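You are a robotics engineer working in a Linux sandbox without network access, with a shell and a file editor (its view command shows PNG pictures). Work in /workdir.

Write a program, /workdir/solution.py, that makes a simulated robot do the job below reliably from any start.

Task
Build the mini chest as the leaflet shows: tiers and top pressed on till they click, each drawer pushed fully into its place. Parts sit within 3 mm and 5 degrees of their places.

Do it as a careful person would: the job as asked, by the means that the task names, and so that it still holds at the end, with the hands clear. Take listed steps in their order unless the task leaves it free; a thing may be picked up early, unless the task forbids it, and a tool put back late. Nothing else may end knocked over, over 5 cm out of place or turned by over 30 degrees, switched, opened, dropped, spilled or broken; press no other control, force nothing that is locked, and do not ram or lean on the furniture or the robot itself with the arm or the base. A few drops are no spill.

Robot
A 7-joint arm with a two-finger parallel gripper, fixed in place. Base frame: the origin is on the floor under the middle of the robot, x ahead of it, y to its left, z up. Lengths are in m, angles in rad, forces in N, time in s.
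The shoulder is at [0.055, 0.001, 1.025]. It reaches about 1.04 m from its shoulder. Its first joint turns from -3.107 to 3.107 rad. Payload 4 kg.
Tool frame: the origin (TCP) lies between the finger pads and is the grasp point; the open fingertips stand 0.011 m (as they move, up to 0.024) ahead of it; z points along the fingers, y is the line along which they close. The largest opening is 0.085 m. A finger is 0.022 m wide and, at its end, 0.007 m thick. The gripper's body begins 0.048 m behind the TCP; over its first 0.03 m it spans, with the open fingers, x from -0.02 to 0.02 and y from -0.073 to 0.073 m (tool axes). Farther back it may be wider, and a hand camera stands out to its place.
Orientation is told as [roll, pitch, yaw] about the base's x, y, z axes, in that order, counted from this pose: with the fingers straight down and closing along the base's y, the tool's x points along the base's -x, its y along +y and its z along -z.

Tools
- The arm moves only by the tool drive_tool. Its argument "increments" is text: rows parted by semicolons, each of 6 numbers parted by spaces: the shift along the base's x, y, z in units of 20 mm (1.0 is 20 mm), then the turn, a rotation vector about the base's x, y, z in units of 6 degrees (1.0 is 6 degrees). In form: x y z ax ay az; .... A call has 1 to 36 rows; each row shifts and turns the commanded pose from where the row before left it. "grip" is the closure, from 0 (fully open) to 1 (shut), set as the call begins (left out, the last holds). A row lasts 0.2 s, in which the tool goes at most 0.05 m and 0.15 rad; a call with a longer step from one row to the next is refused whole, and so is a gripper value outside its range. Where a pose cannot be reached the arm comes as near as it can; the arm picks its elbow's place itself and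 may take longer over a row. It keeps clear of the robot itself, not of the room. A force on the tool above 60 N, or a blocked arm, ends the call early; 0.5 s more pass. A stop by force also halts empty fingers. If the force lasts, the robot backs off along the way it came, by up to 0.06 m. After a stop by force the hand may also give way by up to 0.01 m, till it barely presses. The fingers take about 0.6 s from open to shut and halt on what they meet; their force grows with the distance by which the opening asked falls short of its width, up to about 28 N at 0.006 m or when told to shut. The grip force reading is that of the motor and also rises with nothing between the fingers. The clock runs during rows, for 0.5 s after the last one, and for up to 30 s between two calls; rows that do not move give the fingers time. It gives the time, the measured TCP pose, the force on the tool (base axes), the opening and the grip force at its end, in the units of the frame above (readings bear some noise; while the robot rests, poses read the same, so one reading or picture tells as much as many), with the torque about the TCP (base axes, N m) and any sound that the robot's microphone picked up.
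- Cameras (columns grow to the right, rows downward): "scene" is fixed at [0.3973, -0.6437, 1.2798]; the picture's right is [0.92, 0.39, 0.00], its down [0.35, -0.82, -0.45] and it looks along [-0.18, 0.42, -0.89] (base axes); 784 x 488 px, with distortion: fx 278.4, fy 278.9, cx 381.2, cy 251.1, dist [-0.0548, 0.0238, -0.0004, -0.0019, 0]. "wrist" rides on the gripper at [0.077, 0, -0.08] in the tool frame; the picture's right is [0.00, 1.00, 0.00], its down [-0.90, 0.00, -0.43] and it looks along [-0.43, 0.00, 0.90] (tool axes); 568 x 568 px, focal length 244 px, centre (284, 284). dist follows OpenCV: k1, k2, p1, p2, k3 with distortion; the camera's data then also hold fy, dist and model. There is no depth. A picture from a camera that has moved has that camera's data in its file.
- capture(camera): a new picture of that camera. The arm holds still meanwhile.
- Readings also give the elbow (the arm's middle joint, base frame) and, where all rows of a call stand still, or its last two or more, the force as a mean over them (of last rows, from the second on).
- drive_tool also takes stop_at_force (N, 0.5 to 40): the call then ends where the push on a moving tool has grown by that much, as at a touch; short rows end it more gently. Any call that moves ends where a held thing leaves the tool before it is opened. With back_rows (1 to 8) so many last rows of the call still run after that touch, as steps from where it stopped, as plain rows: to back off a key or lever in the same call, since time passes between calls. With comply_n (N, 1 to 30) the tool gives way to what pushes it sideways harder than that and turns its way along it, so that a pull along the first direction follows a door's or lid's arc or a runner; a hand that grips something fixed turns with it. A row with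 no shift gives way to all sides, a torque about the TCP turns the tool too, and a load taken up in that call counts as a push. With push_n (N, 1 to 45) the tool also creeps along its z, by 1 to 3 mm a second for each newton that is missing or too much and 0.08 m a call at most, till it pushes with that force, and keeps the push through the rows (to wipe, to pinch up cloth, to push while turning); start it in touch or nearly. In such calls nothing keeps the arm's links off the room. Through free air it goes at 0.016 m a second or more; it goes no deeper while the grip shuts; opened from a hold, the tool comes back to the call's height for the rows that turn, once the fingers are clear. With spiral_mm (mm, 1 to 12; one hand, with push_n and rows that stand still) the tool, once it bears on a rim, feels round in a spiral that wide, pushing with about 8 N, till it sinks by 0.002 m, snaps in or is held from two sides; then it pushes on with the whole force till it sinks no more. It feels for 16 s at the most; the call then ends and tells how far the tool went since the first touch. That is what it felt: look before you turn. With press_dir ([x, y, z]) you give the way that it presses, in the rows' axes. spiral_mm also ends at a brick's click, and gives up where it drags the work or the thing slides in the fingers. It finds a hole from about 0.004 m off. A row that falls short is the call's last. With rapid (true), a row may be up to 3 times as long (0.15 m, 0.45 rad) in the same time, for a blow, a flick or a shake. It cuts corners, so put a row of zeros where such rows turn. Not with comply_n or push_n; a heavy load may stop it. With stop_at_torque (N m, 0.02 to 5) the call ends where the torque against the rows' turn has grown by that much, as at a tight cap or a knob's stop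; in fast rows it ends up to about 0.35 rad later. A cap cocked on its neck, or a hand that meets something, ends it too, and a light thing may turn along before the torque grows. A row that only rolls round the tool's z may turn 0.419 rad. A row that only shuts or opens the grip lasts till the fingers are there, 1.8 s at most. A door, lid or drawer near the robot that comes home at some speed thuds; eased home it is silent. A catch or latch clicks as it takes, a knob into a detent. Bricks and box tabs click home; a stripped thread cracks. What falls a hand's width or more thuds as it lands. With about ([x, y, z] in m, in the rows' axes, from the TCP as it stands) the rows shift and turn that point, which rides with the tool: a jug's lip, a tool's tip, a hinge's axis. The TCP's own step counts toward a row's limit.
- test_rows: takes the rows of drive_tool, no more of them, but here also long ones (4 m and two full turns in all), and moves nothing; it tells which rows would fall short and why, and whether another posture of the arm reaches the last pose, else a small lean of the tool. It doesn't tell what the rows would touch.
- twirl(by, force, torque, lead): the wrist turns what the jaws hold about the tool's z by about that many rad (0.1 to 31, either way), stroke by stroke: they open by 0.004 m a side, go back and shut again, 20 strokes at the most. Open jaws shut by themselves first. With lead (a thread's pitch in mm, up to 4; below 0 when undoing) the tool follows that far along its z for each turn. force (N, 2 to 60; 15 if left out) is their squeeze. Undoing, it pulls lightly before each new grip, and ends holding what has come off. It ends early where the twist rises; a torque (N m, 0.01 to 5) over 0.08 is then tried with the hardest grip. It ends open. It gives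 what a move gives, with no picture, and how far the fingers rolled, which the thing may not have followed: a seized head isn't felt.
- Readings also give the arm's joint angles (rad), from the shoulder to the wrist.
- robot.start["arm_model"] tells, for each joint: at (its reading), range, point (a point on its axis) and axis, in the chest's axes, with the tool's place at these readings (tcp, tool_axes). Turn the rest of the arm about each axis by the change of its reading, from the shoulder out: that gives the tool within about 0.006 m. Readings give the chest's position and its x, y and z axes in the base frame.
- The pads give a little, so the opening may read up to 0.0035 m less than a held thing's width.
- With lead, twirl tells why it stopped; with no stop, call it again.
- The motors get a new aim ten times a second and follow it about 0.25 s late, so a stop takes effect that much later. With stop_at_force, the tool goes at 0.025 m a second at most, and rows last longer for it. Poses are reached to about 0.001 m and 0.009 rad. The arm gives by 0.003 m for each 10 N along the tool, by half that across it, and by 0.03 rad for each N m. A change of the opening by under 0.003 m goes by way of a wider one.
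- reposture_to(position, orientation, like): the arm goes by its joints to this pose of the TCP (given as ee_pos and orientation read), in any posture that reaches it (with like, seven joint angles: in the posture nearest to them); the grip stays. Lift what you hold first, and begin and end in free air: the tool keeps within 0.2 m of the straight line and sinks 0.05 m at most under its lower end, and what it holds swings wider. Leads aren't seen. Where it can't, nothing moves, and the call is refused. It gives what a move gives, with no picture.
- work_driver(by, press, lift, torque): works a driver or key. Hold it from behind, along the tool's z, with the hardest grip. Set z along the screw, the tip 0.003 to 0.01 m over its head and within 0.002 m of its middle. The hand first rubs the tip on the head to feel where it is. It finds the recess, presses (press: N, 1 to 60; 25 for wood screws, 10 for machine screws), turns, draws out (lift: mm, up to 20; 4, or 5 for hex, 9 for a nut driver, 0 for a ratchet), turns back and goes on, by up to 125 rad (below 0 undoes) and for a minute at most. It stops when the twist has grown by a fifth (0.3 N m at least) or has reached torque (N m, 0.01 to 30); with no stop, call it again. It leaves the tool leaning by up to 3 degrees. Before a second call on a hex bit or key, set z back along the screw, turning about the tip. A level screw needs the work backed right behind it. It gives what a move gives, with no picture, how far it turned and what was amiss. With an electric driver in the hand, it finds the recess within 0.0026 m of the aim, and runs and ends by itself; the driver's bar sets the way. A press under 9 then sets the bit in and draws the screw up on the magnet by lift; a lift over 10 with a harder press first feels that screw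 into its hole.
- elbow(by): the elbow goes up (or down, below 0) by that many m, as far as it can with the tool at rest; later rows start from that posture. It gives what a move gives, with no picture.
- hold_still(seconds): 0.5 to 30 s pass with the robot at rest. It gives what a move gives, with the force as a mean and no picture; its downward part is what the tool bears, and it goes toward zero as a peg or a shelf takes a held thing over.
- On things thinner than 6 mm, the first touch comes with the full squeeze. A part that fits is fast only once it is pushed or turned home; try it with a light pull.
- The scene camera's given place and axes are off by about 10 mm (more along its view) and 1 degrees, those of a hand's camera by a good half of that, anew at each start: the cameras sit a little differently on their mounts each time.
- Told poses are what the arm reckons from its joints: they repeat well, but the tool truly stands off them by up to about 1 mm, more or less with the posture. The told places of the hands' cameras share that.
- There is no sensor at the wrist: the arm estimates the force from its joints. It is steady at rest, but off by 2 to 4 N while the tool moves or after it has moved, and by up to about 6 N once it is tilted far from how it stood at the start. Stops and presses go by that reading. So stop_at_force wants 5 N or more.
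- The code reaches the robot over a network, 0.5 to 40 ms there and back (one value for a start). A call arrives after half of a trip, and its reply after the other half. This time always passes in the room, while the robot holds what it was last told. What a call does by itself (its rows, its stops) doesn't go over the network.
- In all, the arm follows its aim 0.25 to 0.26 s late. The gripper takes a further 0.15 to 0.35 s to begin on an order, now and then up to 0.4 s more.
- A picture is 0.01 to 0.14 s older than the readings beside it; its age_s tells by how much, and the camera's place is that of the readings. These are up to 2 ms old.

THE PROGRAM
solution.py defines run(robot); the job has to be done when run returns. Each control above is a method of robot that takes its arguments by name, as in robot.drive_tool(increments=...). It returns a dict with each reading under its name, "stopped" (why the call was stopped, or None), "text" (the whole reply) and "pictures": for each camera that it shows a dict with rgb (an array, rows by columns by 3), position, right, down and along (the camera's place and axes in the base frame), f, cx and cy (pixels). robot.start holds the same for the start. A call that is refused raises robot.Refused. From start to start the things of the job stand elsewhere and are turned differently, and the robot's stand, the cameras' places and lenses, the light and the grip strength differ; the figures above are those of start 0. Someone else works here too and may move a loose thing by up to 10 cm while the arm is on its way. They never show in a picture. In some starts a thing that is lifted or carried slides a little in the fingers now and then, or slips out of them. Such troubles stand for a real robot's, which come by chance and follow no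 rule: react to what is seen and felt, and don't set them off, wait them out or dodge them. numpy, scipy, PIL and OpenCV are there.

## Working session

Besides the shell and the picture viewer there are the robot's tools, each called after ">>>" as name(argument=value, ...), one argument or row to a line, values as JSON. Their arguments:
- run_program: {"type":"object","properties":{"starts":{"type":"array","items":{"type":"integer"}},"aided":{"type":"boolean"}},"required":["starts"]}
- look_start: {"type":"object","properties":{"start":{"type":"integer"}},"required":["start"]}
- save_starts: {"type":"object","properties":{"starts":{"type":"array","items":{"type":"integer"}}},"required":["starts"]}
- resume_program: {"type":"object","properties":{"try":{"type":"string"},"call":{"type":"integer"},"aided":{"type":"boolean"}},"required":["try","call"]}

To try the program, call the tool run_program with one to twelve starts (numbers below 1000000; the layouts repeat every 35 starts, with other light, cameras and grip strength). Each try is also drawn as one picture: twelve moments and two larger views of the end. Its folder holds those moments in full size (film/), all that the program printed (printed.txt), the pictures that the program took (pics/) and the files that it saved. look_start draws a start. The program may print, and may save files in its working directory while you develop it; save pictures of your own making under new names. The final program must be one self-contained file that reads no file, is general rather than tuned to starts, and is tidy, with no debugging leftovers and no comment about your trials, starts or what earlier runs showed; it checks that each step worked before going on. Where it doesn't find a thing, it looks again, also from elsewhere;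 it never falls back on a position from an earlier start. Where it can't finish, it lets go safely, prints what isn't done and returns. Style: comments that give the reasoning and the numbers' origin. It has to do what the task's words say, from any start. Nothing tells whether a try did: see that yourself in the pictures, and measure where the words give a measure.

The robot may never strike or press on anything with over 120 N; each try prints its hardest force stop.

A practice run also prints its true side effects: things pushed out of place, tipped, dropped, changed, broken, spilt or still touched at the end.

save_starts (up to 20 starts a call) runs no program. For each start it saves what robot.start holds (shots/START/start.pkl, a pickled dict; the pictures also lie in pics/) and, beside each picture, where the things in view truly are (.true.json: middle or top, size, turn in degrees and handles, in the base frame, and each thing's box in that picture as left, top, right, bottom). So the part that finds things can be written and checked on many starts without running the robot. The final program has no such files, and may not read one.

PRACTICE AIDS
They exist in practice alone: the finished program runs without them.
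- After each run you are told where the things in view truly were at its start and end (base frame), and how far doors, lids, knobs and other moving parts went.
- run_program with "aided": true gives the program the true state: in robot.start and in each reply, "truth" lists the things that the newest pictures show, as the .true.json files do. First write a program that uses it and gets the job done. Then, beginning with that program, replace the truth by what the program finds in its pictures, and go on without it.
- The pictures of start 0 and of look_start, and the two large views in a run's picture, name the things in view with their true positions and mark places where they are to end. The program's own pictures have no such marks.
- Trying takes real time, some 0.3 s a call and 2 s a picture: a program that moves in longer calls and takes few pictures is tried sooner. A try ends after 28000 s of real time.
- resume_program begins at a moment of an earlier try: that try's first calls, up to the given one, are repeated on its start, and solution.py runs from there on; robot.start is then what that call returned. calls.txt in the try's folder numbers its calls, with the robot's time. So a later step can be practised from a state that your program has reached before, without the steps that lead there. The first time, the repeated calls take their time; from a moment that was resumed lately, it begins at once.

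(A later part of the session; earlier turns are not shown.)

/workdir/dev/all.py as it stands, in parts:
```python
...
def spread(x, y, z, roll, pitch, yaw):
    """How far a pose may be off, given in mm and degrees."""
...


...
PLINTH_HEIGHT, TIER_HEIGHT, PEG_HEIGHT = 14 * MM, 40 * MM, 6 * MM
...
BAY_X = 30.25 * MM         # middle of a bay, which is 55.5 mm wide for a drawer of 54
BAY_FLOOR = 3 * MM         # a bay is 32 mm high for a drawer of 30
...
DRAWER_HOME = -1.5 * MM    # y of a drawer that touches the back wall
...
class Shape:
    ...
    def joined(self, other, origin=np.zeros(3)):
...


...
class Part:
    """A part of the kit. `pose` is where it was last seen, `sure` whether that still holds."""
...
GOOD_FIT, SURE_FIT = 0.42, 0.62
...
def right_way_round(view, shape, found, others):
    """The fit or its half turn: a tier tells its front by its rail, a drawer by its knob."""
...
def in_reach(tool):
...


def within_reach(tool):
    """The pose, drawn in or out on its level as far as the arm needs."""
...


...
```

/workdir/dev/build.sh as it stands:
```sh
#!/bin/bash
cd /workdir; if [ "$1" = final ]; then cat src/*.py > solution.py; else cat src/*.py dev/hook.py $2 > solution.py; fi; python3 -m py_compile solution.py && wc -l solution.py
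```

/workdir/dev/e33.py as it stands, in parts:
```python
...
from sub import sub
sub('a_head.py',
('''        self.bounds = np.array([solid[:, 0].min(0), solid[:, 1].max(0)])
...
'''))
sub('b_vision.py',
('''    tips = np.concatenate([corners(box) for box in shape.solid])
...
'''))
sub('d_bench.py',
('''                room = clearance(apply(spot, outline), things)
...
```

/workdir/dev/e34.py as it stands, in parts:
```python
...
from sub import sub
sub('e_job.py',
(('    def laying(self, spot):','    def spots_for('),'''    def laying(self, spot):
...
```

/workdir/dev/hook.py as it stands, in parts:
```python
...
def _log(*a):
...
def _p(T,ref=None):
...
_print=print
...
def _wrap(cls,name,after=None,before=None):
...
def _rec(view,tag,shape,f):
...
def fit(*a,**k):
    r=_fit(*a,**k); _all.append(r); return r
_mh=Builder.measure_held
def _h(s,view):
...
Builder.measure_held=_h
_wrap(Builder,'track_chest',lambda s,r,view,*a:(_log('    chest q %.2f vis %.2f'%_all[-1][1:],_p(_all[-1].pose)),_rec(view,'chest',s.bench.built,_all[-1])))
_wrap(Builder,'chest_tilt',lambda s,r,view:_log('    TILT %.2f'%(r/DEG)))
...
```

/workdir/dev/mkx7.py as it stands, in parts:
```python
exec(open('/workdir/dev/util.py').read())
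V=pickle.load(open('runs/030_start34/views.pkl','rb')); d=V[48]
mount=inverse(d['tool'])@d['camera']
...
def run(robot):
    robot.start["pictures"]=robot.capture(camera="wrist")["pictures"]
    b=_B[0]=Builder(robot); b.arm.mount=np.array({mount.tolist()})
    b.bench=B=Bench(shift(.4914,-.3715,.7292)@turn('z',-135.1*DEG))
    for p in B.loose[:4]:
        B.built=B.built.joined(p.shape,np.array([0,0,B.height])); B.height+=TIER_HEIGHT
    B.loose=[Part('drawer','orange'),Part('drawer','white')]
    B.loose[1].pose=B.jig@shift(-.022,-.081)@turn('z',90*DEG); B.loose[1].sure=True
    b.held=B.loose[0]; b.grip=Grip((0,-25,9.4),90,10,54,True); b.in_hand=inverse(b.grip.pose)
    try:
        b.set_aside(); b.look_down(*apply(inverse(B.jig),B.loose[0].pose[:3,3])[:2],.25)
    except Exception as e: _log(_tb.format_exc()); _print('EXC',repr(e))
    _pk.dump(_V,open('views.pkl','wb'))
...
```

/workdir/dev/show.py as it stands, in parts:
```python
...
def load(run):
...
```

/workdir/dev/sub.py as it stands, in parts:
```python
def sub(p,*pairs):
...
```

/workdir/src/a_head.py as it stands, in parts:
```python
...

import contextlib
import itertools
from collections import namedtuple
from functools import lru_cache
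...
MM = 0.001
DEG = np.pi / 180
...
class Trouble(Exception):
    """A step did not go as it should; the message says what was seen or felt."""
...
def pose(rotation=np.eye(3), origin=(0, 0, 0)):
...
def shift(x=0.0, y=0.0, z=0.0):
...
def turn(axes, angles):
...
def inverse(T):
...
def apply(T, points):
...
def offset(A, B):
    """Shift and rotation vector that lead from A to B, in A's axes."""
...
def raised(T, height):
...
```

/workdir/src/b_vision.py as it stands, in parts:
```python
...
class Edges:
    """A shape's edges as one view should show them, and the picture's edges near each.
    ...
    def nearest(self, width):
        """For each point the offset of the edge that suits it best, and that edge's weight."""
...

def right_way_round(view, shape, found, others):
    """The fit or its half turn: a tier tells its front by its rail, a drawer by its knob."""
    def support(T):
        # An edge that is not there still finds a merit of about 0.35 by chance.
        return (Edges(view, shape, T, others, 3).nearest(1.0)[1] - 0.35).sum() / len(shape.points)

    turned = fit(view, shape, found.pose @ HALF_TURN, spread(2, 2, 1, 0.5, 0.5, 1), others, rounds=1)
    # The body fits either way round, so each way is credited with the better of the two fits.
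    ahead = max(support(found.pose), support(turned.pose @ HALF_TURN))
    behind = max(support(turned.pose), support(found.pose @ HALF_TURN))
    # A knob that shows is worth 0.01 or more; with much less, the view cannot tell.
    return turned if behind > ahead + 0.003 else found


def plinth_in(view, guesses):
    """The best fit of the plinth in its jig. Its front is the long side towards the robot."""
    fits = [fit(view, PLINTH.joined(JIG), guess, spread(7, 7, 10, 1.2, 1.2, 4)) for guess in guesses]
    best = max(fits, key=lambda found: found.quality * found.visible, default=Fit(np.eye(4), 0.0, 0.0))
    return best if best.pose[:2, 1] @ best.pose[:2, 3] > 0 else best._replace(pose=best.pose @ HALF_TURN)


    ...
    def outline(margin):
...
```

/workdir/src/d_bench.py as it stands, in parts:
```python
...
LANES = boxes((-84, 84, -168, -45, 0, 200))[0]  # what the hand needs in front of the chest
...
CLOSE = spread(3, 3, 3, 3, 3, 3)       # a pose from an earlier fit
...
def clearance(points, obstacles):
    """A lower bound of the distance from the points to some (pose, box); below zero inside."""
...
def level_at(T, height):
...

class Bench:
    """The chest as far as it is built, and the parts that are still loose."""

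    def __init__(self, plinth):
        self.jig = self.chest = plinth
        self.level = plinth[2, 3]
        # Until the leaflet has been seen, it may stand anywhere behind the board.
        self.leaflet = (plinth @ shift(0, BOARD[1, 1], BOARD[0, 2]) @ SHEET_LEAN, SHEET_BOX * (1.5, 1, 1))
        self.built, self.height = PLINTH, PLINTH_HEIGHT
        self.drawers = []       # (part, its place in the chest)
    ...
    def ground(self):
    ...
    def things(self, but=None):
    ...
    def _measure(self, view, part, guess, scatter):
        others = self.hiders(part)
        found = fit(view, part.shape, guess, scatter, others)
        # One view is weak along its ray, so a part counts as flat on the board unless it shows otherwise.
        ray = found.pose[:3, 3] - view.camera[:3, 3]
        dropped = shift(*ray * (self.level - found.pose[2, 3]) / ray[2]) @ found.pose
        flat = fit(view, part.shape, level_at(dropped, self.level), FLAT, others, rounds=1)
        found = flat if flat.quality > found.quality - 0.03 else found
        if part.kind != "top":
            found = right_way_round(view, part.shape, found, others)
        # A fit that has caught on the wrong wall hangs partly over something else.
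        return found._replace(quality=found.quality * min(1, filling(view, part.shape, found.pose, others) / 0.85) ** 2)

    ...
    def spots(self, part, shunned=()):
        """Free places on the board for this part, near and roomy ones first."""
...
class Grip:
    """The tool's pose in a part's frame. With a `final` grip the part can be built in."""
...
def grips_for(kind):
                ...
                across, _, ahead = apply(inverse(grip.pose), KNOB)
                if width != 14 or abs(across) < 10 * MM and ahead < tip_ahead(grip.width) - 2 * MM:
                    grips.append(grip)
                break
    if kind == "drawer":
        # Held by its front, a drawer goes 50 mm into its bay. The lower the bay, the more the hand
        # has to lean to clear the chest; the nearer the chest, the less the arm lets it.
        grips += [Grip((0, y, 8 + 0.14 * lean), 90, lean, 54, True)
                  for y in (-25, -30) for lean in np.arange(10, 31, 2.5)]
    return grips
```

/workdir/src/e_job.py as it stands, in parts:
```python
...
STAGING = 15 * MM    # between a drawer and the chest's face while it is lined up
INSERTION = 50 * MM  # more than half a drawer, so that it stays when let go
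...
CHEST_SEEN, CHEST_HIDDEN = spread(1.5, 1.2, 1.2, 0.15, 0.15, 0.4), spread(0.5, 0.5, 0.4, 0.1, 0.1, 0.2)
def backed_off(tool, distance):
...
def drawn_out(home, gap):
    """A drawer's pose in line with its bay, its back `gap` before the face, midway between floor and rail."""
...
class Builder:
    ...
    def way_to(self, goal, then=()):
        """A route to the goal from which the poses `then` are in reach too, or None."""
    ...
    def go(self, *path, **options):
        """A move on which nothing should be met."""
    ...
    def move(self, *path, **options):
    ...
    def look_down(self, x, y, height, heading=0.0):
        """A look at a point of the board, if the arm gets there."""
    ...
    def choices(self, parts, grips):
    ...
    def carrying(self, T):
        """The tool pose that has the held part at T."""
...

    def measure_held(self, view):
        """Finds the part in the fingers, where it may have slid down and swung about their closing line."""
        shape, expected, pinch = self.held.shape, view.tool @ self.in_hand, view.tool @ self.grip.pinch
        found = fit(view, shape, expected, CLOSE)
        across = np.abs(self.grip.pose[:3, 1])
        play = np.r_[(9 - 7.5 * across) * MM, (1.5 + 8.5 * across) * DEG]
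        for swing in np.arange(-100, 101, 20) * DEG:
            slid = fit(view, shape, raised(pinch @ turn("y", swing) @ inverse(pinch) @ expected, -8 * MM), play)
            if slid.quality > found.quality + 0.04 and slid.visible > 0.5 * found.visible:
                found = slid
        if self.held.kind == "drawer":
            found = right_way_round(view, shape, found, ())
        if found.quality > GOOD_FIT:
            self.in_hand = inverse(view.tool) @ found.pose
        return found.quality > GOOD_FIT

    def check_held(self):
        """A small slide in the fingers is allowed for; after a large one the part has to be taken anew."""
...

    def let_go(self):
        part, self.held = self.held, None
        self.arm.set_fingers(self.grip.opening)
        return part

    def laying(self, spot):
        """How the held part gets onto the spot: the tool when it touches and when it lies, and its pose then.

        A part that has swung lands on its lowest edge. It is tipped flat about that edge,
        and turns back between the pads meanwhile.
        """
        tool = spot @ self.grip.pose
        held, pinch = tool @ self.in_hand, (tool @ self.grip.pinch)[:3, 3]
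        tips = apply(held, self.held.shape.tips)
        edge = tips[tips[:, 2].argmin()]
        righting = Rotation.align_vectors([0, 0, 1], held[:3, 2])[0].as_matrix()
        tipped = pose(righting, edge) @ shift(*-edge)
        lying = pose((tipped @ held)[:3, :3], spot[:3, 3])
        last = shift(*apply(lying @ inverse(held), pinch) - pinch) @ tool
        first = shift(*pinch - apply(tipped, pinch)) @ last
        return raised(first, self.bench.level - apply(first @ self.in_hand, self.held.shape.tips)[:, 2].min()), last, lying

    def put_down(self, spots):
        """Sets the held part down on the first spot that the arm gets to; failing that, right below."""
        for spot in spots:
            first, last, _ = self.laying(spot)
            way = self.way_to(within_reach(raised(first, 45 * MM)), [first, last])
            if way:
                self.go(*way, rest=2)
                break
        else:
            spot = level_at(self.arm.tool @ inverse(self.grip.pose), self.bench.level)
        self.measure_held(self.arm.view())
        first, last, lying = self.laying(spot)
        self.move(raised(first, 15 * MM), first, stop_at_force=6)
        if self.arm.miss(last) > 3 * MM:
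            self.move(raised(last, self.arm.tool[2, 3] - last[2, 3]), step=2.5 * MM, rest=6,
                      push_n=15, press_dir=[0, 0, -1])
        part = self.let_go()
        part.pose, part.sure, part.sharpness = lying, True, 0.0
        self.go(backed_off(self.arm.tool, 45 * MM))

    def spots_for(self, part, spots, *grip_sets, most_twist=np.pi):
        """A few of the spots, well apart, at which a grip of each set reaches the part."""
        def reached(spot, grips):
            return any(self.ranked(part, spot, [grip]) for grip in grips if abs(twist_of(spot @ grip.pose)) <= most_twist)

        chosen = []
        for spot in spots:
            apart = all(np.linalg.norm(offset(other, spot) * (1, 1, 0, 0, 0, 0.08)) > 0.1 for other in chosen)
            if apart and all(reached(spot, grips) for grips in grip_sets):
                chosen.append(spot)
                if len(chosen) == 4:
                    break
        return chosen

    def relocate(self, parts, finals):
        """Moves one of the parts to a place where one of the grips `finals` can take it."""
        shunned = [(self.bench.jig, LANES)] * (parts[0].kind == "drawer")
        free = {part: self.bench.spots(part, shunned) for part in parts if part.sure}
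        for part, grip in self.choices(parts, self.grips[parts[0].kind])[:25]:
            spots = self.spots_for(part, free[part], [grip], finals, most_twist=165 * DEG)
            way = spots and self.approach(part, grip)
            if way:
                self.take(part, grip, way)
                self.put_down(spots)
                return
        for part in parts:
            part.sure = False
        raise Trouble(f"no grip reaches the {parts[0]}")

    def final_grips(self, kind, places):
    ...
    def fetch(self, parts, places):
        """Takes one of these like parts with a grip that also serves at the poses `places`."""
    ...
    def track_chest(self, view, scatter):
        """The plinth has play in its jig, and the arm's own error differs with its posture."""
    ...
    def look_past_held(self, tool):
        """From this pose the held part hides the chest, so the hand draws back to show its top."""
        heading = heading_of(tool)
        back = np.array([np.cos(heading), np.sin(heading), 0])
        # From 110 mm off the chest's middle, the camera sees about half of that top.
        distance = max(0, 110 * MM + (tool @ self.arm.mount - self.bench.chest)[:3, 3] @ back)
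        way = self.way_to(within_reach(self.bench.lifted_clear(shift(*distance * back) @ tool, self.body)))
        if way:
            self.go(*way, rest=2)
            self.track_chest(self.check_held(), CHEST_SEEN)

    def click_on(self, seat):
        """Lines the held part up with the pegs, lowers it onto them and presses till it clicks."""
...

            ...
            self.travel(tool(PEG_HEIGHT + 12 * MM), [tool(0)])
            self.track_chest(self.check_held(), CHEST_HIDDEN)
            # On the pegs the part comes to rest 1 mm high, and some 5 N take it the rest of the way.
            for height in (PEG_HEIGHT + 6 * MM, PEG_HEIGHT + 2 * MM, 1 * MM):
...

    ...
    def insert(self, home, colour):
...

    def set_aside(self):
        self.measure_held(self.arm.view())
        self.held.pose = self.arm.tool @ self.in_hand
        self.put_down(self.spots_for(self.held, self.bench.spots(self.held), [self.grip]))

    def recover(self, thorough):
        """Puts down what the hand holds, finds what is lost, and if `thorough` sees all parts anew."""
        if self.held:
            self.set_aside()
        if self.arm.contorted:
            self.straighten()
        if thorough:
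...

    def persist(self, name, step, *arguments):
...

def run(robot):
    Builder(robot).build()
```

```bash
cd /workdir; cat > dev/e35.py <<'E'
import sys; sys.path.insert(0,'dev')
from sub import sub
sub('a_head.py',('import contextlib\n','import contextlib\nimport copy\n'))
sub('d_bench.py',
('''class Bench:
''','''def stance(shape, T):
    """The shape's pose on the origin with that face down which is lowest at the pose T."""
    up = T[2, :3] * (np.abs(T[2, :3]) == np.abs(T[2, :3]).max())
    turned = pose(Rotation.align_vectors([0, 0, 1], up)[0].as_matrix())
    tips = apply(turned, shape.tips)
    return shift(*-(tips.min(0) + tips.max(0))[:2] / 2, -tips[:, 2].min()) @ turned


class Bench:
'''))
sub('e_job.py',
(('    def measure_held(self, view):','    def let_go(self):'),'''    def find_held(self, view):
        """The part in the fingers, where it may have slid down and swung about their closing line."""
        shape, expected, pinch = self.held.shape, view.tool @ self.in_hand, view.tool @ self.grip.pinch
        found = fit(view, shape, expected, CLOSE)
        across = np.abs(self.grip.pose[:3, 1])
        play = np.r_[(9 - 7.5 * across) * MM, (1.5 + 8.5 * across) * DEG]
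        for swing in np.arange(-100, 101, 20) * DEG:
            slid = fit(view, shape, raised(pinch @ turn("y", swing) @ inverse(pinch) @ expected, -8 * MM), play)
            if slid.quality > found.quality + 0.04 and slid.visible > 0.5 * found.visible:
                found = slid
        return right_way_round(view, shape, found, ()) if self.held.kind == "drawer" else found

    def measure_held(self, must_show=True):
        """A small slide in the fingers is allowed for; a large one makes another grip of it. Returns the view."""
        view = self.arm.view()
        found = self.find_held(view)
        if found.quality > GOOD_FIT:
            self.in_hand = inverse(view.tool) @ found.pose
        elif must_show:
            raise Trouble(f"the {self.held} does not show in the fingers")
        slide = offset(self.grip.pose, inverse(self.in_hand))
        if np.linalg.norm(slide[:3]) > 9 * MM or np.linalg.norm(slide[3:]) > 6 * DEG:
            self.grip = copy.copy(self.grip)
            self.grip.pose = inverse(self.in_hand)
            raise Trouble(f"the {self.held} does not sit in the fingers as it was taken")
        return view

'''),
(('    def laying(self, spot):','    def spots_for('),'''    def put_down(self, spots):
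        """Sets the held part down on the first spot that the arm gets to; failing that, right below."""
        for spot in spots:
            way = self.way_to(within_reach(raised(self.carrying(spot), 45 * MM)), [self.carrying(spot)])
            if way:
                self.go(*way, rest=2)
                self.measure_held(must_show=False)
                break
        else:
            spot = self.arm.tool @ self.in_hand
            spot = raised(spot, self.bench.level - apply(spot, self.held.shape.tips)[:, 2].min())
        tool = self.carrying(spot)
        self.move(raised(tool, 20 * MM), raised(tool, -0.5 * MM), stop_at_force=6)
        part = self.let_go()
        part.pose, part.sure, part.sharpness = spot, True, 0.0
        self.go(backed_off(self.arm.tool, 45 * MM))

'''),
('self.track_chest(self.check_held(), CHEST_SEEN)','self.track_chest(self.measure_held(), CHEST_SEEN)'),
('''self.track_chest(self.check_held(), CHEST_HIDDEN)
            # On''','''self.track_chest(self.measure_held(), CHEST_HIDDEN)
            # On'''),
('self.track_chest(self.check_held(), CHEST_HIDDEN)','self.track_chest(self.measure_held(), CHEST_HIDDEN)'),
(('    def set_aside(self):','    def recover('),'''    def set_aside(self):
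        """Sets the held part down upright; if it has swung too far for that, on the face that hangs lowest."""
        with contextlib.suppress(Trouble):
            self.measure_held()
        part = self.held
        part.pose = self.arm.tool @ self.in_hand
        upright, tipped = self.bench.spots(part), stance(part.shape, part.pose)
        self.put_down(self.spots_for(part, upright, [self.grip])
                      or self.spots_for(part, [spot @ tipped for spot in upright], [self.grip], self.grips[part.kind]))

'''),
)
s=open('dev/hook.py').read()
i=s.index('_mh=Builder.measure_held'); j=s.index('_wrap(Builder,\'track_chest\'')
s=s[:i]+'''_mh=Builder.find_held
def _h(s,view):
    _all.clear(); f=_mh(s,view)
    _log('    held q %.2f vis %.2f'%f[1:],_p(inverse(view.tool)@f.pose,inverse(s.grip.pose)),'in chest',_p(f.pose,s.bench.chest),' '.join('%.2f'%x.quality for x in _all)); _rec(view,'held',s.held.shape,f)
    return f
Builder.find_held=_h
'''+s[j:]
open('dev/hook.py','w').write(s)
s=open('dev/mkx7.py').read()
s=s.replace("b.set_aside(); b.look_down(*apply(inverse(B.jig),B.loose[0].pose[:3,3])[:2],.25)","b.persist('x',b.fill,1,-1,'orange')")
open('dev/mkx7.py','w').write(s)
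E
python3 dev/e35.py; python3 dev/mkx7.py; dev/build.sh dev dev/x7.py
```

```text
1812 solution.py
```

>>> resume_program(
  try="030_start34",
  call=265,
)

```text
start 34: the program ran to its end; ended at 488 s after 34 calls; force stops 0; side effects: none; picture: runs/033_start34/film.png
truly, at the start (base frame, m): little yellow drawer middle [0.293, -0.699, 0.744], turned 103.0 degrees; little white drawer middle [0.419, -0.282, 0.744], turned -117.0 degrees; little orange drawer middle [0.654, -0.111, 0.744], turned 36.0 degrees; little yellow drawer middle [0.597, -0.018, 0.744], turned -45.0 degrees; little white drawer middle [0.095, -0.623, 0.735], turned 95.0 degrees; little orange drawer middle [0.171, -0.487, 0.744], turned -33.0 degrees; purple drawer tier middle [0.264, -0.37, 0.752], turned 179.0 degrees; teal drawer tier middle [0.775, -0.215, 0.752], turned -101.0 degrees; pink drawer tier middle [0.381, -0.503, 0.752], turned -135.0 degrees; trinket top middle [0.48, -0.145, 0.738], turned -35.0 degrees; blue project board middle [0.449, -0.329, 0.729], turned -135.0 degrees; drawer plinth middle [0.492, -0.371, 0.739], turned -135.0 degrees; mini chest leaflet middle [0.64, -0.519, 0.853], turned -135.0 degrees
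truly, at the end (base frame, m): little yellow drawer middle [0.293, -0.699, 0.744], turned 103.0 degrees; little white drawer middle [0.445, -0.302, 0.744], turned -45.0 degrees; little orange drawer middle [0.427, -0.219, 0.744], turned 62.0 degrees; little yellow drawer middle [0.508, -0.346, 0.761], turned -135.0 degrees; little white drawer middle [0.465, -0.389, 0.761], turned -135.0 degrees; little orange drawer middle [0.509, -0.345, 0.801], turned -135.0 degrees; purple drawer tier middle [0.492, -0.372, 0.766], turned -135.0 degrees; teal drawer tier middle [0.492, -0.372, 0.806], turned -135.0 degrees; pink drawer tier middle [0.492, -0.372, 0.846], turned -135.0 degrees; trinket top middle [0.492, -0.372, 0.872], turned 45.0 degrees; blue project board middle [0.449, -0.329, 0.729], turned -135.0 degrees; drawer plinth middle [0.492, -0.372, 0.739], turned -135.0 degrees; mini chest leaflet middle [0.64, -0.519, 0.853], turned -135.0 degrees
x: the orange drawer slipped out of the fingers
```

```bash
cd /workdir; cut -c1-220 runs/033_start34/log.txt | head -90
```

```text
 428.8 STEP x cpu 8 wall 14
 428.8 view 0
 428.8     held q 0.69 vis 0.79 (0.5 -43.4 -13.4 | -78.9 0.0 0.2) in chest (-30.8 -144.5 44.8 | -78.8 0.4 0.1) 0.11 0.39 0.20 0.10 0.14 0.21 0.18 0.19 0.32 0.69 0.70 0.69 0.80
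 428.8 PUT orange drawer ['(-15.0 -170.0 42.5 | -90.0 0.0 90.0)', '(-187.5 -51.0 42.5 | -90.0 0.0 -30.0)', '(150.0 -53.0 42.5 | -90.0 0.0 0.0)', '(253.0 -67.5 42.5 | -90.0 0.0 60.0)']
 428.8   test True 4.2s
 445.8   move 42 {'rest': 2} at [ -37.4 -160.4  126.1] err [ 0.4 10.1  0.2] F [1.3 0.  0.6] gap 0.0 q [-0.  -0.   0.8 -0.7]  stopped in row 34: the held thing left the tool; the commanded pose is 15.4s
 445.8 PRINT x: the orange drawer slipped out of the fingers
 445.8   test True 0.2s
 448.5   move 9 {'opening': 0.085, 'rest': 2} at [ -26.5 -218.7  220. ] err [0.8 0.1 0. ] F [ 0.3  0.1 -0.3] gap 0.0853 q [-0.1  0.   1.  -0.2]   3.4s
 448.5 view 1
 448.5     meas white drawer q 0.62 vis 1.00 fill 0.90 (-21.6 -81.1 0.1 | 0.0 -0.0 90.0) 
 448.5     meas white drawer q 0.62 vis 1.00 fill 0.90 (-21.6 -81.1 0.1 | 0.0 -0.0 90.0) 
 448.5     meas orange drawer q 0.86 vis 0.96 fill 0.99 (216.7 -166.4 0.1 | 0.0 0.1 -175.3) search
 448.5     meas orange drawer q 0.62 vis 1.00 fill 1.00 (-40.4 -148.3 1.8 | -5.5 -2.0 179.3) search
 448.5     meas orange drawer q 0.26 vis 1.00 fill 0.80 (-38.0 -107.7 0.0 | 0.0 0.0 178.4) search
 448.5     meas orange drawer q 0.21 vis 1.00 fill 0.74 (-40.6 -184.1 -0.2 | 0.0 0.0 3.4) search
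 448.5     meas orange drawer q 0.17 vis 0.83 fill 0.61 (213.9 -131.0 0.1 | 0.0 -0.3 4.7) search
 448.5     meas orange drawer q 0.42 vis 1.00 fill 0.87 (217.8 -198.7 1.9 | 3.8 0.5 -178.8) search
 448.5     meas white drawer q 0.62 vis 1.00 fill 0.90 (-21.6 -81.1 0.4 | 0.1 -0.1 90.0) search
 448.5   test True 1.5s
 448.5   test True 1.0s
 448.5 TAKE orange drawer (216.7 -166.4 0.1 | 0.0 0.1 -175.3) grip w 54 lean 10.0 final True
 453.3   move 12 {'opening': 0.085, 'rest': 2} at [ 214.4 -137.9   84.3] err [0.1 0.2 0.5] F [-1.1 -1.8 -0.6] gap 0.0853 q [-0.   0.1  1.   0.4]   3.5s
 453.3 view 2
 453.3     meas orange drawer q 0.82 vis 1.00 fill 0.96 (216.2 -166.3 0.5 | 0.1 0.0 -175.4) 
 454.9   move 1 {'opening': 0.067, 'rest': 3} at [ 213.6 -130.2   73.4] err [ 0.4 -0.  -0.1] F [-0.9 -0.9 -0.4] gap 0.0671 q [-0.   0.1  1.   0.3]   1.7s
 457.4   move 1 {'stop_at_force': 9} at [ 214.2 -137.8   29.3] err [0.3 0.2 0.2] F [ 1.7 -1.7  0. ] gap 0.0671 q [-0.   0.1  0.9  0.3]   2.9s
 459.1   move 1 {'opening': 0, 'rest': 3} at [ 214.3 -137.7   29.5] err [0.2 0.2 0.3] F [ 1.8 -1.6 -0.3] gap 0.0541 q [-0.   0.1  0.9  0.3]   3.8s
 459.1   test True 0.4s
 465.8   move 28 {'opening': None, 'rest': 2} at [ -30.5 -131.8  106.7] err [ 0.1 -0.7 -0.3] F [ 0.7 -1.4 -1. ] gap 0.0541 q [-0.8  0.9  0.7  2.2]   12.8s
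 467.3   move 1 {'stop_at_force': 9} at [ -30.5 -131.3   87.2] err [ 0.2 -0.2  0.2] F [ 1.  -1.3 -0.4] gap 0.0541 q [-0.7  0.9  0.6  2.1]   2.9s
 467.3 view 3
 467.3     held q 0.68 vis 0.79 (0.4 -0.5 -0.3 | -0.7 0.2 0.3) in chest (-30.2 -103.4 58.2 | -0.6 0.3 0.5) 0.68 0.29 0.35 0.26 0.19 0.68 0.68 0.68 0.34 0.35 0.24 0.24 0.73
 467.3     chest q 0.79 vis 0.11 (0.8 0.8 0.8 | -0.1 0.1 0.0)
 467.3   test True 1.0s
 468.9   move 1 {'step': 0.01} at [ -30.1 -123.3   87.5] err [-0.3  0.5 -0.2] F [ 1.1 -1.8 -0.1] gap 0.0541 q [-0.7  0.9  0.6  2.1]   1.5s
 469.8   move 1 {'step': 0.01} at [ -29.6 -121.2   87.7] err [ 0.2 -0.5  0.1] F [ 0.9 -0.8  0.8] gap 0.0541 q [-0.7  0.9  0.6  2.1]   1.8s
 470.8   move 1 {'step': 0.01} at [ -29.7 -117.6   87.7] err [0.1 0.1 0.1] F [ 0.  -0.4  0.5] gap 0.0541 q [-0.7  0.9  0.6  2.1]   1.4s
 472.5   move 1 {'stop_at_force': 6, 'step': 0.002} at [ -29.2 -109.    87.5] err [ 0.7 -0.2 -0.1] F [ 0.1 -0.6  0.6] gap 0.0541 q [-0.7  0.9  0.6  2.2]   2.8s
 472.5 view 4
 472.5     TILT 0.00
 475.4   move 1 {'stop_at_force': 9, 'step': 0.005} at [-30.2 -64.8  87.7] err [-0.3 -0.   0.1] F [ 0.4 -1.3 -0.5] gap 0.0541 q [-0.7  0.9  0.7  2.2]   5.1s
 477.1   move 1 {'opening': 0.067, 'rest': 3} at [-30.2 -64.5  87.8] err [-0.2  0.3  0.2] F [-0.2 -1.3  0.1] gap 0.0668 q [-0.7  0.9  0.7  2.2]   3.1s
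 478.6   move 1 {'step': 0.015} at [ -29.3 -113.    97.5] err [-0.1  0.1  0. ] F [-0.5 -0.5  0.4] gap 0.0668 q [-0.8  0.9  0.7  2.2]   1.5s
 480.7   move 1 {'opening': 0, 'rest': 3} at [ -29.4 -112.9   97.5] err [-0.1  0.1  0. ] F [-0.6 -0.4  0.5] gap 0.0 q [-0.8  0.9  0.7  2.2]   1.9s
 483.0   move 1 {'stop_at_force': 9, 'step': 0.005} at [-29.2 -73.2  97.4] err [-0.  -0.2 -0. ] F [ 0.6  0.6 -0.8] gap 0.0 q [-0.8  0.9  0.7  2.2]   4.8s
 484.5   move 1 {'stop_at_force': 6, 'step': 0.0015} at [-29.4 -68.7  97.7] err [-0.2 -1.2  0.3] F [ 0.4 -2.7  0.6] gap 0.0 q [-0.8  0.9  0.8  2.3]   3.1s
 485.8   move 1 {'step': 0.01} at [-29.3 -88.2  97.9] err [0.1 0.6 0.2] F [ 0.4 -0.6  0. ] gap 0.0 q [-0.8  0.9  0.7  2.2]   2.4s
 485.8   test True 0.2s
 488.4   move 6 {'opening': 0.085, 'rest': 2} at [  1.2 -98.9 201.3] err [-0.1  0.1  0.4] F [0.5 0.2 1. ] gap 0.0853 q [-0.9  0.8  0.6  2.3]   2.2s
 488.4 view 5
 488.4     meas white drawer q 0.74 vis 1.00 fill 0.97 (-21.4 -80.3 0.1 | 0.0 -0.1 90.1) 
 488.4     chest q 0.54 vis 0.90 (0.2 1.6 0.3 | 0.0 0.3 -0.0)
 488.4 OUT orange drawer -0.4 fill 0.96
```

```bash
cd /workdir; python3 dev/show.py 033_start34 1,3,5 3 1
```

```text
(no output)
```

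View /workdir/dev/a.jpg

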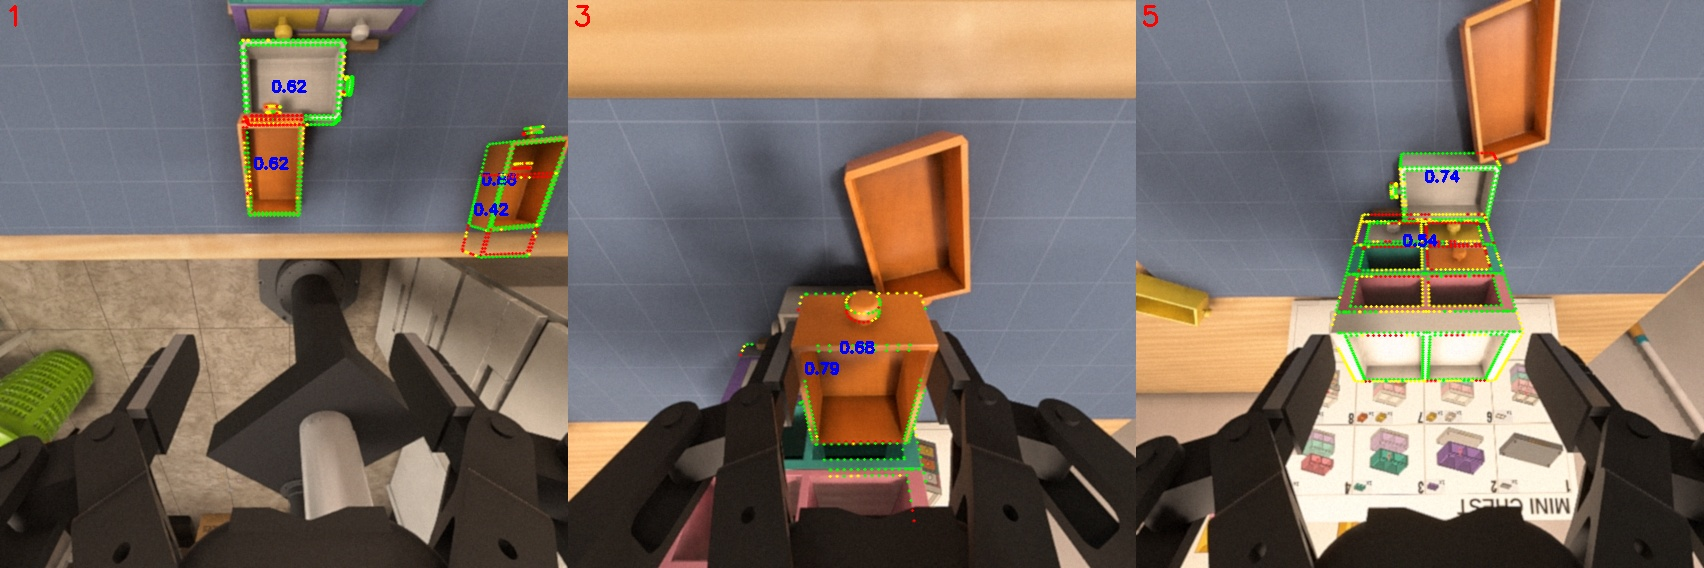

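```bash
cd /workdir; cat > dev/e36.py <<'E'
import sys; sys.path.insert(0,'dev')
from sub import sub
sub('e_job.py',
(('    def put_down(self, spots):','        else:\n            spot = self.arm'),'''    def put_down(self, spots):
        """Sets the held part down on the spot with the shortest way; if there is none, right below."""
        ways = [(self.way_to(within_reach(raised(self.carrying(spot), 45 * MM)), [self.carrying(spot)]), spot)
                for spot in spots]
        ways = [(way, spot) for way, spot in ways if way]
        if ways:
            way, spot = min(ways, key=lambda entry: len(entry[0]))
            self.go(*way, rest=2)
            self.measure_held(must_show=False)
'''))
s=open('dev/mkx7.py').read()
s=s.replace("B.loose=[Part('drawer','orange'),Part('drawer','white')]","B.loose=[Part('drawer','orange'),Part('drawer','white'),Part('drawer','orange')]\n    B.loose[2].pose=B.jig@shift(.2167,-.1664)@turn('z',-175*DEG); B.loose[2].sure=True")
s=s.replace("b.persist('x',b.fill,1,-1,'orange')","b.persist('x',b.fill,1,-1,'orange'); b.persist('x',b.fill,2,1,'orange')")
open('dev/mkx7.py','w').write(s)
E
python3 dev/e36.py; python3 dev/mkx7.py; dev/build.sh dev dev/x7.py
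```

```text
1814 solution.py
```

>>> resume_program(
  try="030_start34",
  call=265,
)

```text
start 34: the program ran to its end; ended at 556 s after 81 calls; force stops 0; side effects: none; picture: runs/034_start34/film.png
truly, at the start (base frame, m): little yellow drawer middle [0.293, -0.699, 0.744], turned 103.0 degrees; little white drawer middle [0.419, -0.282, 0.744], turned -117.0 degrees; little orange drawer middle [0.654, -0.111, 0.744], turned 36.0 degrees; little yellow drawer middle [0.597, -0.018, 0.744], turned -45.0 degrees; little white drawer middle [0.095, -0.623, 0.735], turned 95.0 degrees; little orange drawer middle [0.171, -0.487, 0.744], turned -33.0 degrees; purple drawer tier middle [0.264, -0.37, 0.752], turned 179.0 degrees; teal drawer tier middle [0.775, -0.215, 0.752], turned -101.0 degrees; pink drawer tier middle [0.381, -0.503, 0.752], turned -135.0 degrees; trinket top middle [0.48, -0.145, 0.738], turned -35.0 degrees; blue project board middle [0.449, -0.329, 0.729], turned -135.0 degrees; drawer plinth middle [0.492, -0.371, 0.739], turned -135.0 degrees; mini chest leaflet middle [0.64, -0.519, 0.853], turned -135.0 degrees
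truly, at the end (base frame, m): little yellow drawer middle [0.293, -0.699, 0.744], turned 103.0 degrees; little white drawer middle [0.445, -0.302, 0.744], turned -45.0 degrees; little orange drawer middle [0.466, -0.388, 0.842], turned -135.0 degrees; little yellow drawer middle [0.508, -0.346, 0.761], turned -135.0 degrees; little white drawer middle [0.465, -0.389, 0.761], turned -135.0 degrees; little orange drawer middle [0.509, -0.345, 0.801], turned -135.0 degrees; purple drawer tier middle [0.492, -0.372, 0.766], turned -135.0 degrees; teal drawer tier middle [0.492, -0.372, 0.806], turned -135.0 degrees; pink drawer tier middle [0.492, -0.372, 0.846], turned -135.0 degrees; trinket top middle [0.492, -0.372, 0.872], turned 45.0 degrees; blue project board middle [0.449, -0.329, 0.729], turned -135.0 degrees; drawer plinth middle [0.492, -0.372, 0.739], turned -135.0 degrees; mini chest leaflet middle [0.64, -0.519, 0.853], turned -135.0 degrees
```

```bash
cd /workdir; grep -v " move \| test " runs/034_start34/log.txt | cut -c1-190 | head -70
```

```text
 428.8 STEP x cpu 8 wall 13
 428.8 view 0
 428.8     held q 0.70 vis 0.79 (0.5 -43.4 -13.4 | -78.9 -0.0 0.2) in chest (-30.8 -144.5 44.8 | -78.8 0.4 0.0) 0.10 0.40 0.21 0.10 0.13 0.20 0.19 0.20 0.32 0.70 0.71 0.69 0.81
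 428.8 PUT orange drawer ['(-15.0 -170.0 42.5 | -90.0 0.0 90.0)', '(-187.5 -51.0 42.5 | -90.0 0.0 -30.0)', '(150.0 -53.0 42.5 | -90.0 0.0 0.0)', '(-313.0 -67.5 42.5 | -90.0 0.0 -60.0)']
 440.9 view 1
 440.9     held q 0.75 vis 0.79 (-0.2 -0.1 -0.2 | 0.0 0.1 0.1) in chest (-188.3 -49.9 87.1 | -90.3 -0.0 -30.1) 0.75 0.25 0.21 0.22 0.24 0.58 0.75 0.75 0.25 0.23 0.29 0.16 0.88
 447.0 TAKE orange drawer (216.7 -166.4 0.0 | 0.0 0.0 -175.0) grip w 54 lean 10.0 final True
 453.4 view 2
 453.4     meas orange drawer q 0.85 vis 1.00 fill 0.95 (216.3 -165.9 0.3 | 0.0 0.0 -175.3) 
 467.6 view 3
 467.6     held q 0.69 vis 0.78 (0.2 -0.4 0.2 | -0.4 0.3 0.5) in chest (-29.5 -102.5 58.2 | -0.6 0.4 0.4) 0.69 0.36 0.44 0.43 0.24 0.69 0.69 0.69 0.40 0.39 0.28 0.26 0.76
 467.6     chest q 0.75 vis 0.12 (0.8 0.7 0.8 | -0.1 0.1 -0.0)
 472.6 view 4
 472.6     TILT 0.00
 488.5 view 5
 488.5     meas orange drawer q 0.75 vis 1.00 fill 0.95 (-188.8 -51.0 43.4 | -89.9 1.2 -29.1) 
 488.5     meas white drawer q 0.78 vis 1.00 fill 0.99 (-21.3 -80.3 0.1 | 0.0 -0.1 90.0) 
 488.5     chest q 0.54 vis 0.90 (0.3 1.7 0.2 | -0.0 0.3 -0.2)
 488.5 OUT orange drawer -0.1 fill 0.95
 488.5 STEP x cpu 12 wall 132
 488.5 TAKE orange drawer (-188.8 -51.0 43.4 | -89.9 1.2 -29.1) grip w 54 lean -60.0 final False
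 498.3 view 6
 498.3     meas orange drawer q 0.74 vis 1.00 fill 0.99 (-189.3 -52.3 43.6 | -91.2 0.0 -29.5) 
 504.1 PUT orange drawer ['(-210.0 -60.0 0.0 | 0.0 0.0 60.0)', '(-180.0 -60.0 0.0 | 0.0 0.0 -30.0)', '(-210.0 28.0 0.0 | 0.0 0.0 0.0)', '(-270.0 -82.0 0.0 | 0.0 0.0 0.0)']
 508.7 view 7
 508.7     held q 0.75 vis 0.81 (-0.3 1.1 0.8 | 0.8 -0.0 0.0) in chest (-180.4 -62.4 44.2 | 1.0 -0.4 -29.9) 0.75 0.18 0.32 0.24 0.34 0.75 0.75 0.75 0.44 0.41 0.23 0.46 0.76
 514.7 TAKE orange drawer (-180.0 -60.0 0.0 | 0.0 0.0 -30.0) grip w 54 lean 10.0 final True
 523.9 view 8
 523.9     meas orange drawer q 0.86 vis 1.00 fill 0.97 (-180.4 -58.5 0.7 | 0.1 0.0 -29.6) 
 535.2 view 9
 535.2     held q 0.64 vis 0.78 (0.2 -0.2 -0.1 | -0.4 0.4 0.3) in chest (29.8 -102.7 98.6 | -0.5 0.5 0.5) 0.64 0.49 0.52 0.31 0.36 0.64 0.64 0.64 0.37 0.38 0.27 0.30 0.68
 535.2     chest q 0.49 vis 0.10 (-0.1 2.4 1.5 | -0.2 0.2 -0.2)
 540.3 view 10
 540.3     TILT 0.25
 555.6 view 11
 555.6     meas white drawer q 0.77 vis 1.00 fill 0.99 (-22.0 -78.5 0.3 | 0.0 -0.1 90.1) 
 555.6     chest q 0.53 vis 0.90 (-0.5 3.0 1.5 | 0.1 0.3 0.3)
 555.6 OUT orange drawer 0.0 fill 0.99
```

```bash
cd /workdir; cat > dev/e37.py <<'E'
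import sys; sys.path.insert(0,'dev')
from sub import sub
sub('b_vision.py',
(('def right_way_round(','def plinth_in('),'''def right_way_round(view, shape, found, others, axes):
    """The fit or one of its half turns about these axes, which have nearly the same outline.

    A tier tells its front by its rail, a drawer by its knob, and both their top by the inner edges.
    """
    def support(T):
        # An edge that is not there still finds a merit of about 0.35 by chance.
        return (Edges(view, shape, T, others, 3).nearest(1.0)[1] - 0.35).sum() / len(shape.points)

    middle = shift(z=shape.points[:, 2].max() / 2)
    for axis in axes:
        flip = middle @ turn(axis, np.pi) @ inverse(middle)
        turned = fit(view, shape, found.pose @ flip, spread(2, 2, 1, 0.5, 0.5, 1), others, rounds=1)
        # The body fits either way round, so each way is credited with the better of the two fits.
        ahead = max(support(found.pose), support(turned.pose @ flip))
        behind = max(support(turned.pose), support(found.pose @ flip))
        # A knob that shows is worth 0.01 or more; with much less, the view cannot tell.
        if behind > ahead + 0.003:
            found = turned
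    return found


'''))
sub('d_bench.py',
('found = right_way_round(view, part.shape, found, others)','found = right_way_round(view, part.shape, found, others, "yz" if part.fallen else "z")'),
(('def stance(shape, T):','class Bench:'),'''def stance(shape, up):
    """The shape's pose on the origin with that axis upwards which is nearest to its direction `up`."""
    axis = up * (np.abs(up) == np.abs(up).max())
    turned = pose(Rotation.align_vectors([0, 0, 1], axis)[0].as_matrix())
    tips = apply(turned, shape.tips)
    return shift(*-(tips.min(0) + tips.max(0))[:2] / 2, -tips[:, 2].min()) @ turned


'''),
('''                  for y in (-25, -30) for lean in np.arange(10, 31, 2.5)]
''','''                  for y in (-25, -30) for lean in np.arange(10, 31, 2.5)]
        # From below and the front, to stand a drawer on its back end that lies upside down.
        grips += [Grip((0, -10, 17), 90 * side, lean * side, 54, False) for side in (-1, 1) for lean in (130, 140, 150)]
'''))
sub('e_job.py',
('right_way_round(view, shape, found, ())','right_way_round(view, shape, found, (), "yz")'),
(('    def relocate(self, parts, finals):','            way = spots and'),'''    def relocate(self, parts, finals):
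        """Moves one of the parts to a place where one of the grips `finals` can take it.

        One that lies upside down only gets as far as onto its end.
        """
        grips = self.grips[parts[0].kind]
        shunned = [(self.bench.jig, LANES)] * (parts[0].kind == "drawer")
        free = {part: self.bench.spots(part, shunned) for part in parts if part.sure}
        for part, grip in self.choices(parts, grips)[:25]:
            if abs(grip.lean) < 90 * DEG:
                spots = self.spots_for(part, free[part], [grip], finals, most_twist=165 * DEG)
            else:
                on_end = stance(part.shape, np.array([0, -1, 0]))
                spots = self.spots_for(part, [spot @ on_end for spot in free[part]], [grip], grips)
'''),
('stance(part.shape, part.pose)','stance(part.shape, part.pose[2, :3])'),
)
E
python3 dev/e37.py
cat > dev/mkx8.py <<'E'
exec(open('/workdir/dev/util.py').read())
V=pickle.load(open('runs/030_start34/views.pkl','rb')); d=V[48]
mount=inverse(d['tool'])@d['camera']
open('/workdir/dev/x8.py','w').write(f'''
def run(robot):
    global _MAXTR
    _MAXTR=200
    robot.start["pictures"]=robot.capture(camera="wrist")["pictures"]
    b=_B[0]=Builder(robot); b.arm.mount=np.array({mount.tolist()})
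    b.bench=B=Bench(shift(.4914,-.3715,.7292)@turn('z',-135.1*DEG))
    for p in B.loose[:4]:
        B.built=B.built.joined(p.shape,np.array([0,0,B.height])); B.height+=TIER_HEIGHT
    B.loose=[Part('drawer','orange'),Part('drawer','white'),Part('drawer','orange'),Part('drawer','yellow')]
    for p,(x,y,a) in zip(B.loose[1:],((-.022,-.081,90),(.2167,-.1664,-175),(.3771,.0881,-122.4))):
        p.pose=B.jig@shift(x,y)@turn('z',a*DEG); p.sure=True
    b.held=B.loose[0]; b.grip=Grip((0,-25,9.4),90,10,54,True); b.in_hand=inverse(b.grip.pose)
    rng=np.random.default_rng({sys.argv[1]}); home=shift(BAY_X,DRAWER_HOME,PLINTH_HEIGHT+2*TIER_HEIGHT+BAY_FLOOR)
    def truth(tag):
        r=robot.capture(camera="scene"); t=r.get('truth'); t=t.get('things',[]) if isinstance(t,dict) else t or []
        _log('TRUTH',tag,[(x['name'][7:10],np.round(apply(inverse(B.jig),np.array(x['centre']))*1000),x.get('tilt'),x.get('turn')) for x in t if 'little' in x['name'] and x['centre'][2]<.755 or 'orange' in x['name']])
    def drop():
        part=b.held
        for _ in range(30):
            T=B.jig@shift(rng.choice([-1,1])*rng.uniform(.1,.25),rng.uniform(-.12,-.03),rng.uniform(.1,.14))@turn('z',rng.uniform(-3,3))@turn('xy',(rng.uniform(-110,-20)*DEG,rng.uniform(-35,35)*DEG))
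            tool=b.carrying(T)
            if in_reach(tool) and tool[2,2]<-.1 and clearance(apply(tool,b.body),B.things()+B.ground())>.012:
                way=b.way_to(tool)
                if way: break
        else: _log('NO DROP'); return
        b.go(*way,rest=2); b.let_go(); part.pose,part.fallen=level_at(T,B.level),True; _log('DROPPED',_p(T)); truth('after drop')
    try:
        part=b.held
        for k in range({sys.argv[2]}):
            try:
                if k==0:
                    try: b.measure_held()
                    except Trouble: pass
                drop()
            except Trouble as e: _log('drop trouble',e)
            if not b.persist('x%d'%k,lambda:(b.fetch([part],[B.chest@drawn_out(home,g) for g in (STAGING,-INSERTION)]),b.go(raised(b.arm.tool,.05)),b.measure_held())): break
    except Exception as e: _log(_tb.format_exc()); _print('EXC',repr(e))
    _pk.dump(_V,open('views.pkl','wb'))
''')
E
python3 dev/mkx8.py 1 8; dev/build.sh dev dev/x8.py
```

```text
1856 solution.py
```

>>> resume_program(
  try="030_start34",
  call=265,
  aided=true,
)

```text
start 34: the program ran to its end; ended at 702 s after 167 calls; force stops 0; side effects: mc drawer3 is still touched; picture: runs/035_start34/film.png
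truly, at the start (base frame, m): little yellow drawer middle [0.293, -0.699, 0.744], turned 103.0 degrees; little white drawer middle [0.419, -0.282, 0.744], turned -117.0 degrees; little orange drawer middle [0.654, -0.111, 0.744], turned 36.0 degrees; little yellow drawer middle [0.597, -0.018, 0.744], turned -45.0 degrees; little white drawer middle [0.095, -0.623, 0.735], turned 95.0 degrees; little orange drawer middle [0.171, -0.487, 0.744], turned -33.0 degrees; purple drawer tier middle [0.264, -0.37, 0.752], turned 179.0 degrees; teal drawer tier middle [0.775, -0.215, 0.752], turned -101.0 degrees; pink drawer tier middle [0.381, -0.503, 0.752], turned -135.0 degrees; trinket top middle [0.48, -0.145, 0.738], turned -35.0 degrees; blue project board middle [0.449, -0.329, 0.729], turned -135.0 degrees; drawer plinth middle [0.492, -0.371, 0.739], turned -135.0 degrees; mini chest leaflet middle [0.64, -0.519, 0.853], turned -135.0 degrees
truly, at the end (base frame, m): little yellow drawer middle [0.293, -0.699, 0.744], turned 103.0 degrees; little white drawer middle [0.445, -0.302, 0.744], turned -45.0 degrees; little orange drawer middle [0.571, -0.189, 0.794], turned -141.0 degrees; little yellow drawer middle [0.508, -0.345, 0.761], turned -135.0 degrees; little white drawer middle [0.466, -0.388, 0.761], turned -135.0 degrees; little orange drawer middle [0.224, -0.408, 0.744], turned 51.0 degrees; purple drawer tier middle [0.492, -0.371, 0.766], turned -135.0 degrees; teal drawer tier middle [0.492, -0.371, 0.806], turned -135.0 degrees; pink drawer tier middle [0.492, -0.371, 0.846], turned -135.0 degrees; trinket top middle [0.492, -0.371, 0.872], turned 45.0 degrees; blue project board middle [0.449, -0.329, 0.729], turned -135.0 degrees; drawer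 plinth middle [0.492, -0.371, 0.739], turned -135.0 degrees; mini chest leaflet middle [0.64, -0.519, 0.853], turned -135.0 degrees
x6: the orange drawer lies otherwise than it seemed
```

```bash
cd /workdir; grep -E "PRINT|TAKE|DROP|TRUTH|STEP|Error|drop" runs/035_start34/log.txt | cut -c1-230 | head -70
```

```text
 443.6 DROPPED (-242.6 -107.0 137.9 | -71.9 22.9 -64.7)
 443.6 TRUTH after drop [('yel', array([372.,  92.,  15.]), 0, None), ('whi', array([-16., -82.,  15.]), 0, None), ('ora', array([-280., -126.,   15.]), 0, None), ('ora', array([ 216., -161.,   15.]), 0, None)]
 443.6 STEP x0 cpu 9 wall 44
 449.3 TAKE orange drawer (-275.8 -123.3 0.1 | 0.0 -0.0 -63.5) grip w 54 lean 10.0 final True
 471.1 DROPPED (212.6 -94.8 119.4 | -23.5 15.7 165.3)
 471.1 TRUTH after drop [('yel', array([372.,  92.,  15.]), 0, None), ('whi', array([-16., -82.,  15.]), 0, None), ('ora', array([216., -55.,  15.]), 0, None), ('ora', array([ 215., -161.,   15.]), 0, None)]
 471.1 STEP x1 cpu 11 wall 85
 473.9 TAKE orange drawer (214.8 -60.1 0.1 | 0.1 -0.0 164.9) grip w 54 lean 10.0 final True
 492.5 DROPPED (216.5 -64.8 136.7 | -62.4 -2.8 -158.3)
 492.5 TRUTH after drop [('yel', array([372.,  92.,  15.]), 0, None), ('whi', array([-16., -82.,  15.]), 0, None), ('ora', array([210.,  -7.,  15.]), 0, None), ('ora', array([ 216., -162.,   15.]), 0, None)]
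 492.5 STEP x2 cpu 13 wall 120
 506.3 TAKE orange drawer (211.0 -11.4 -0.3 | -0.0 0.0 -178.5) grip w 54 lean 10.0 final True
 526.6 DROPPED (-196.2 -43.3 123.7 | -34.4 0.7 -82.5)
 526.6 TRUTH after drop [('yel', array([372.,  92.,  15.]), 0, None), ('whi', array([-16., -82.,  15.]), 0, None), ('ora', array([-238.,  -51.,   15.]), 0, None), ('ora', array([ 216., -162.,   15.]), 0, None)]
 526.6 STEP x3 cpu 15 wall 163
 531.8 TAKE orange drawer (-232.7 -50.3 0.1 | 0.1 -0.0 -84.6) grip w 54 lean 10.0 final True
 554.3 DROPPED (-176.6 -52.2 105.9 | -48.5 20.1 109.9)
 554.3 TRUTH after drop [('whi', array([-16., -82.,  15.]), 0, None), ('ora', array([-143.,  -15.,   15.]), 0, None), ('ora', array([ 216., -162.,   15.]), 0, None)]
 554.3 STEP x4 cpu 16 wall 211
 559.2 TAKE orange drawer (-147.9 -18.1 0.0 | 0.0 -0.0 132.2) grip w 54 lean 0.0 final False
 580.5 TAKE orange drawer (-210.0 -16.0 0.0 | 0.0 0.0 120.0) grip w 54 lean 10.0 final True
 602.5 DROPPED (220.4 -102.8 103.3 | -32.5 26.4 122.1)
 602.5 TRUTH after drop [('yel', array([372.,  92.,  15.]), 0, None), ('whi', array([-16., -82.,  15.]), 0, None), ('ora', array([236., -72.,  15.]), 0, None), ('ora', array([ 215., -163.,   15.]), 0, None)]
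 602.5 STEP x5 cpu 20 wall 307
 606.8 TAKE orange drawer (231.2 -72.5 0.5 | 0.1 -0.2 100.7) grip w 54 lean 10.0 final True
 627.7 DROPPED (-234.2 -82.0 123.6 | -49.4 29.3 -163.5)
 627.7 TRUTH after drop [('yel', array([372.,  92.,  15.]), 0, None), ('whi', array([-16., -82.,  15.]), 0, None), ('ora', array([-293.,  -85.,   27.]), 90, None), ('ora', array([ 215., -163.,   15.]), 0, None)]
 627.7 STEP x6 cpu 22 wall 356
 631.3 TAKE orange drawer (-299.8 -98.6 27.2 | -63.4 -88.8 -73.4) grip w 3 lean -45.0 final False
 637.9 PRINT x6: the orange drawer lies otherwise than it seemed
 637.9 TAKE orange drawer (-278.1 -76.7 27.8 | -14.4 89.3 -151.0) grip w 3 lean 45.0 final False
 660.2 TAKE orange drawer (-270.0 -82.0 0.0 | 0.0 0.0 -150.0) grip w 54 lean 10.0 final True
 681.3 DROPPED (-157.1 -54.7 126.2 | -31.9 9.2 -23.6)
 681.3 TRUTH after drop [('yel', array([372.,  92.,  15.]), 0, None), ('whi', array([-16., -82.,  15.]), 0, None), ('ora', array([-186.,  -74.,   15.]), 0, None), ('ora', array([ 215., -163.,   15.]), 0, None)]
 681.3 STEP x7 cpu 27 wall 453
 688.1 TAKE orange drawer (-185.3 -67.6 0.8 | 0.1 0.0 -6.1) grip w 54 lean 10.0 final True
```

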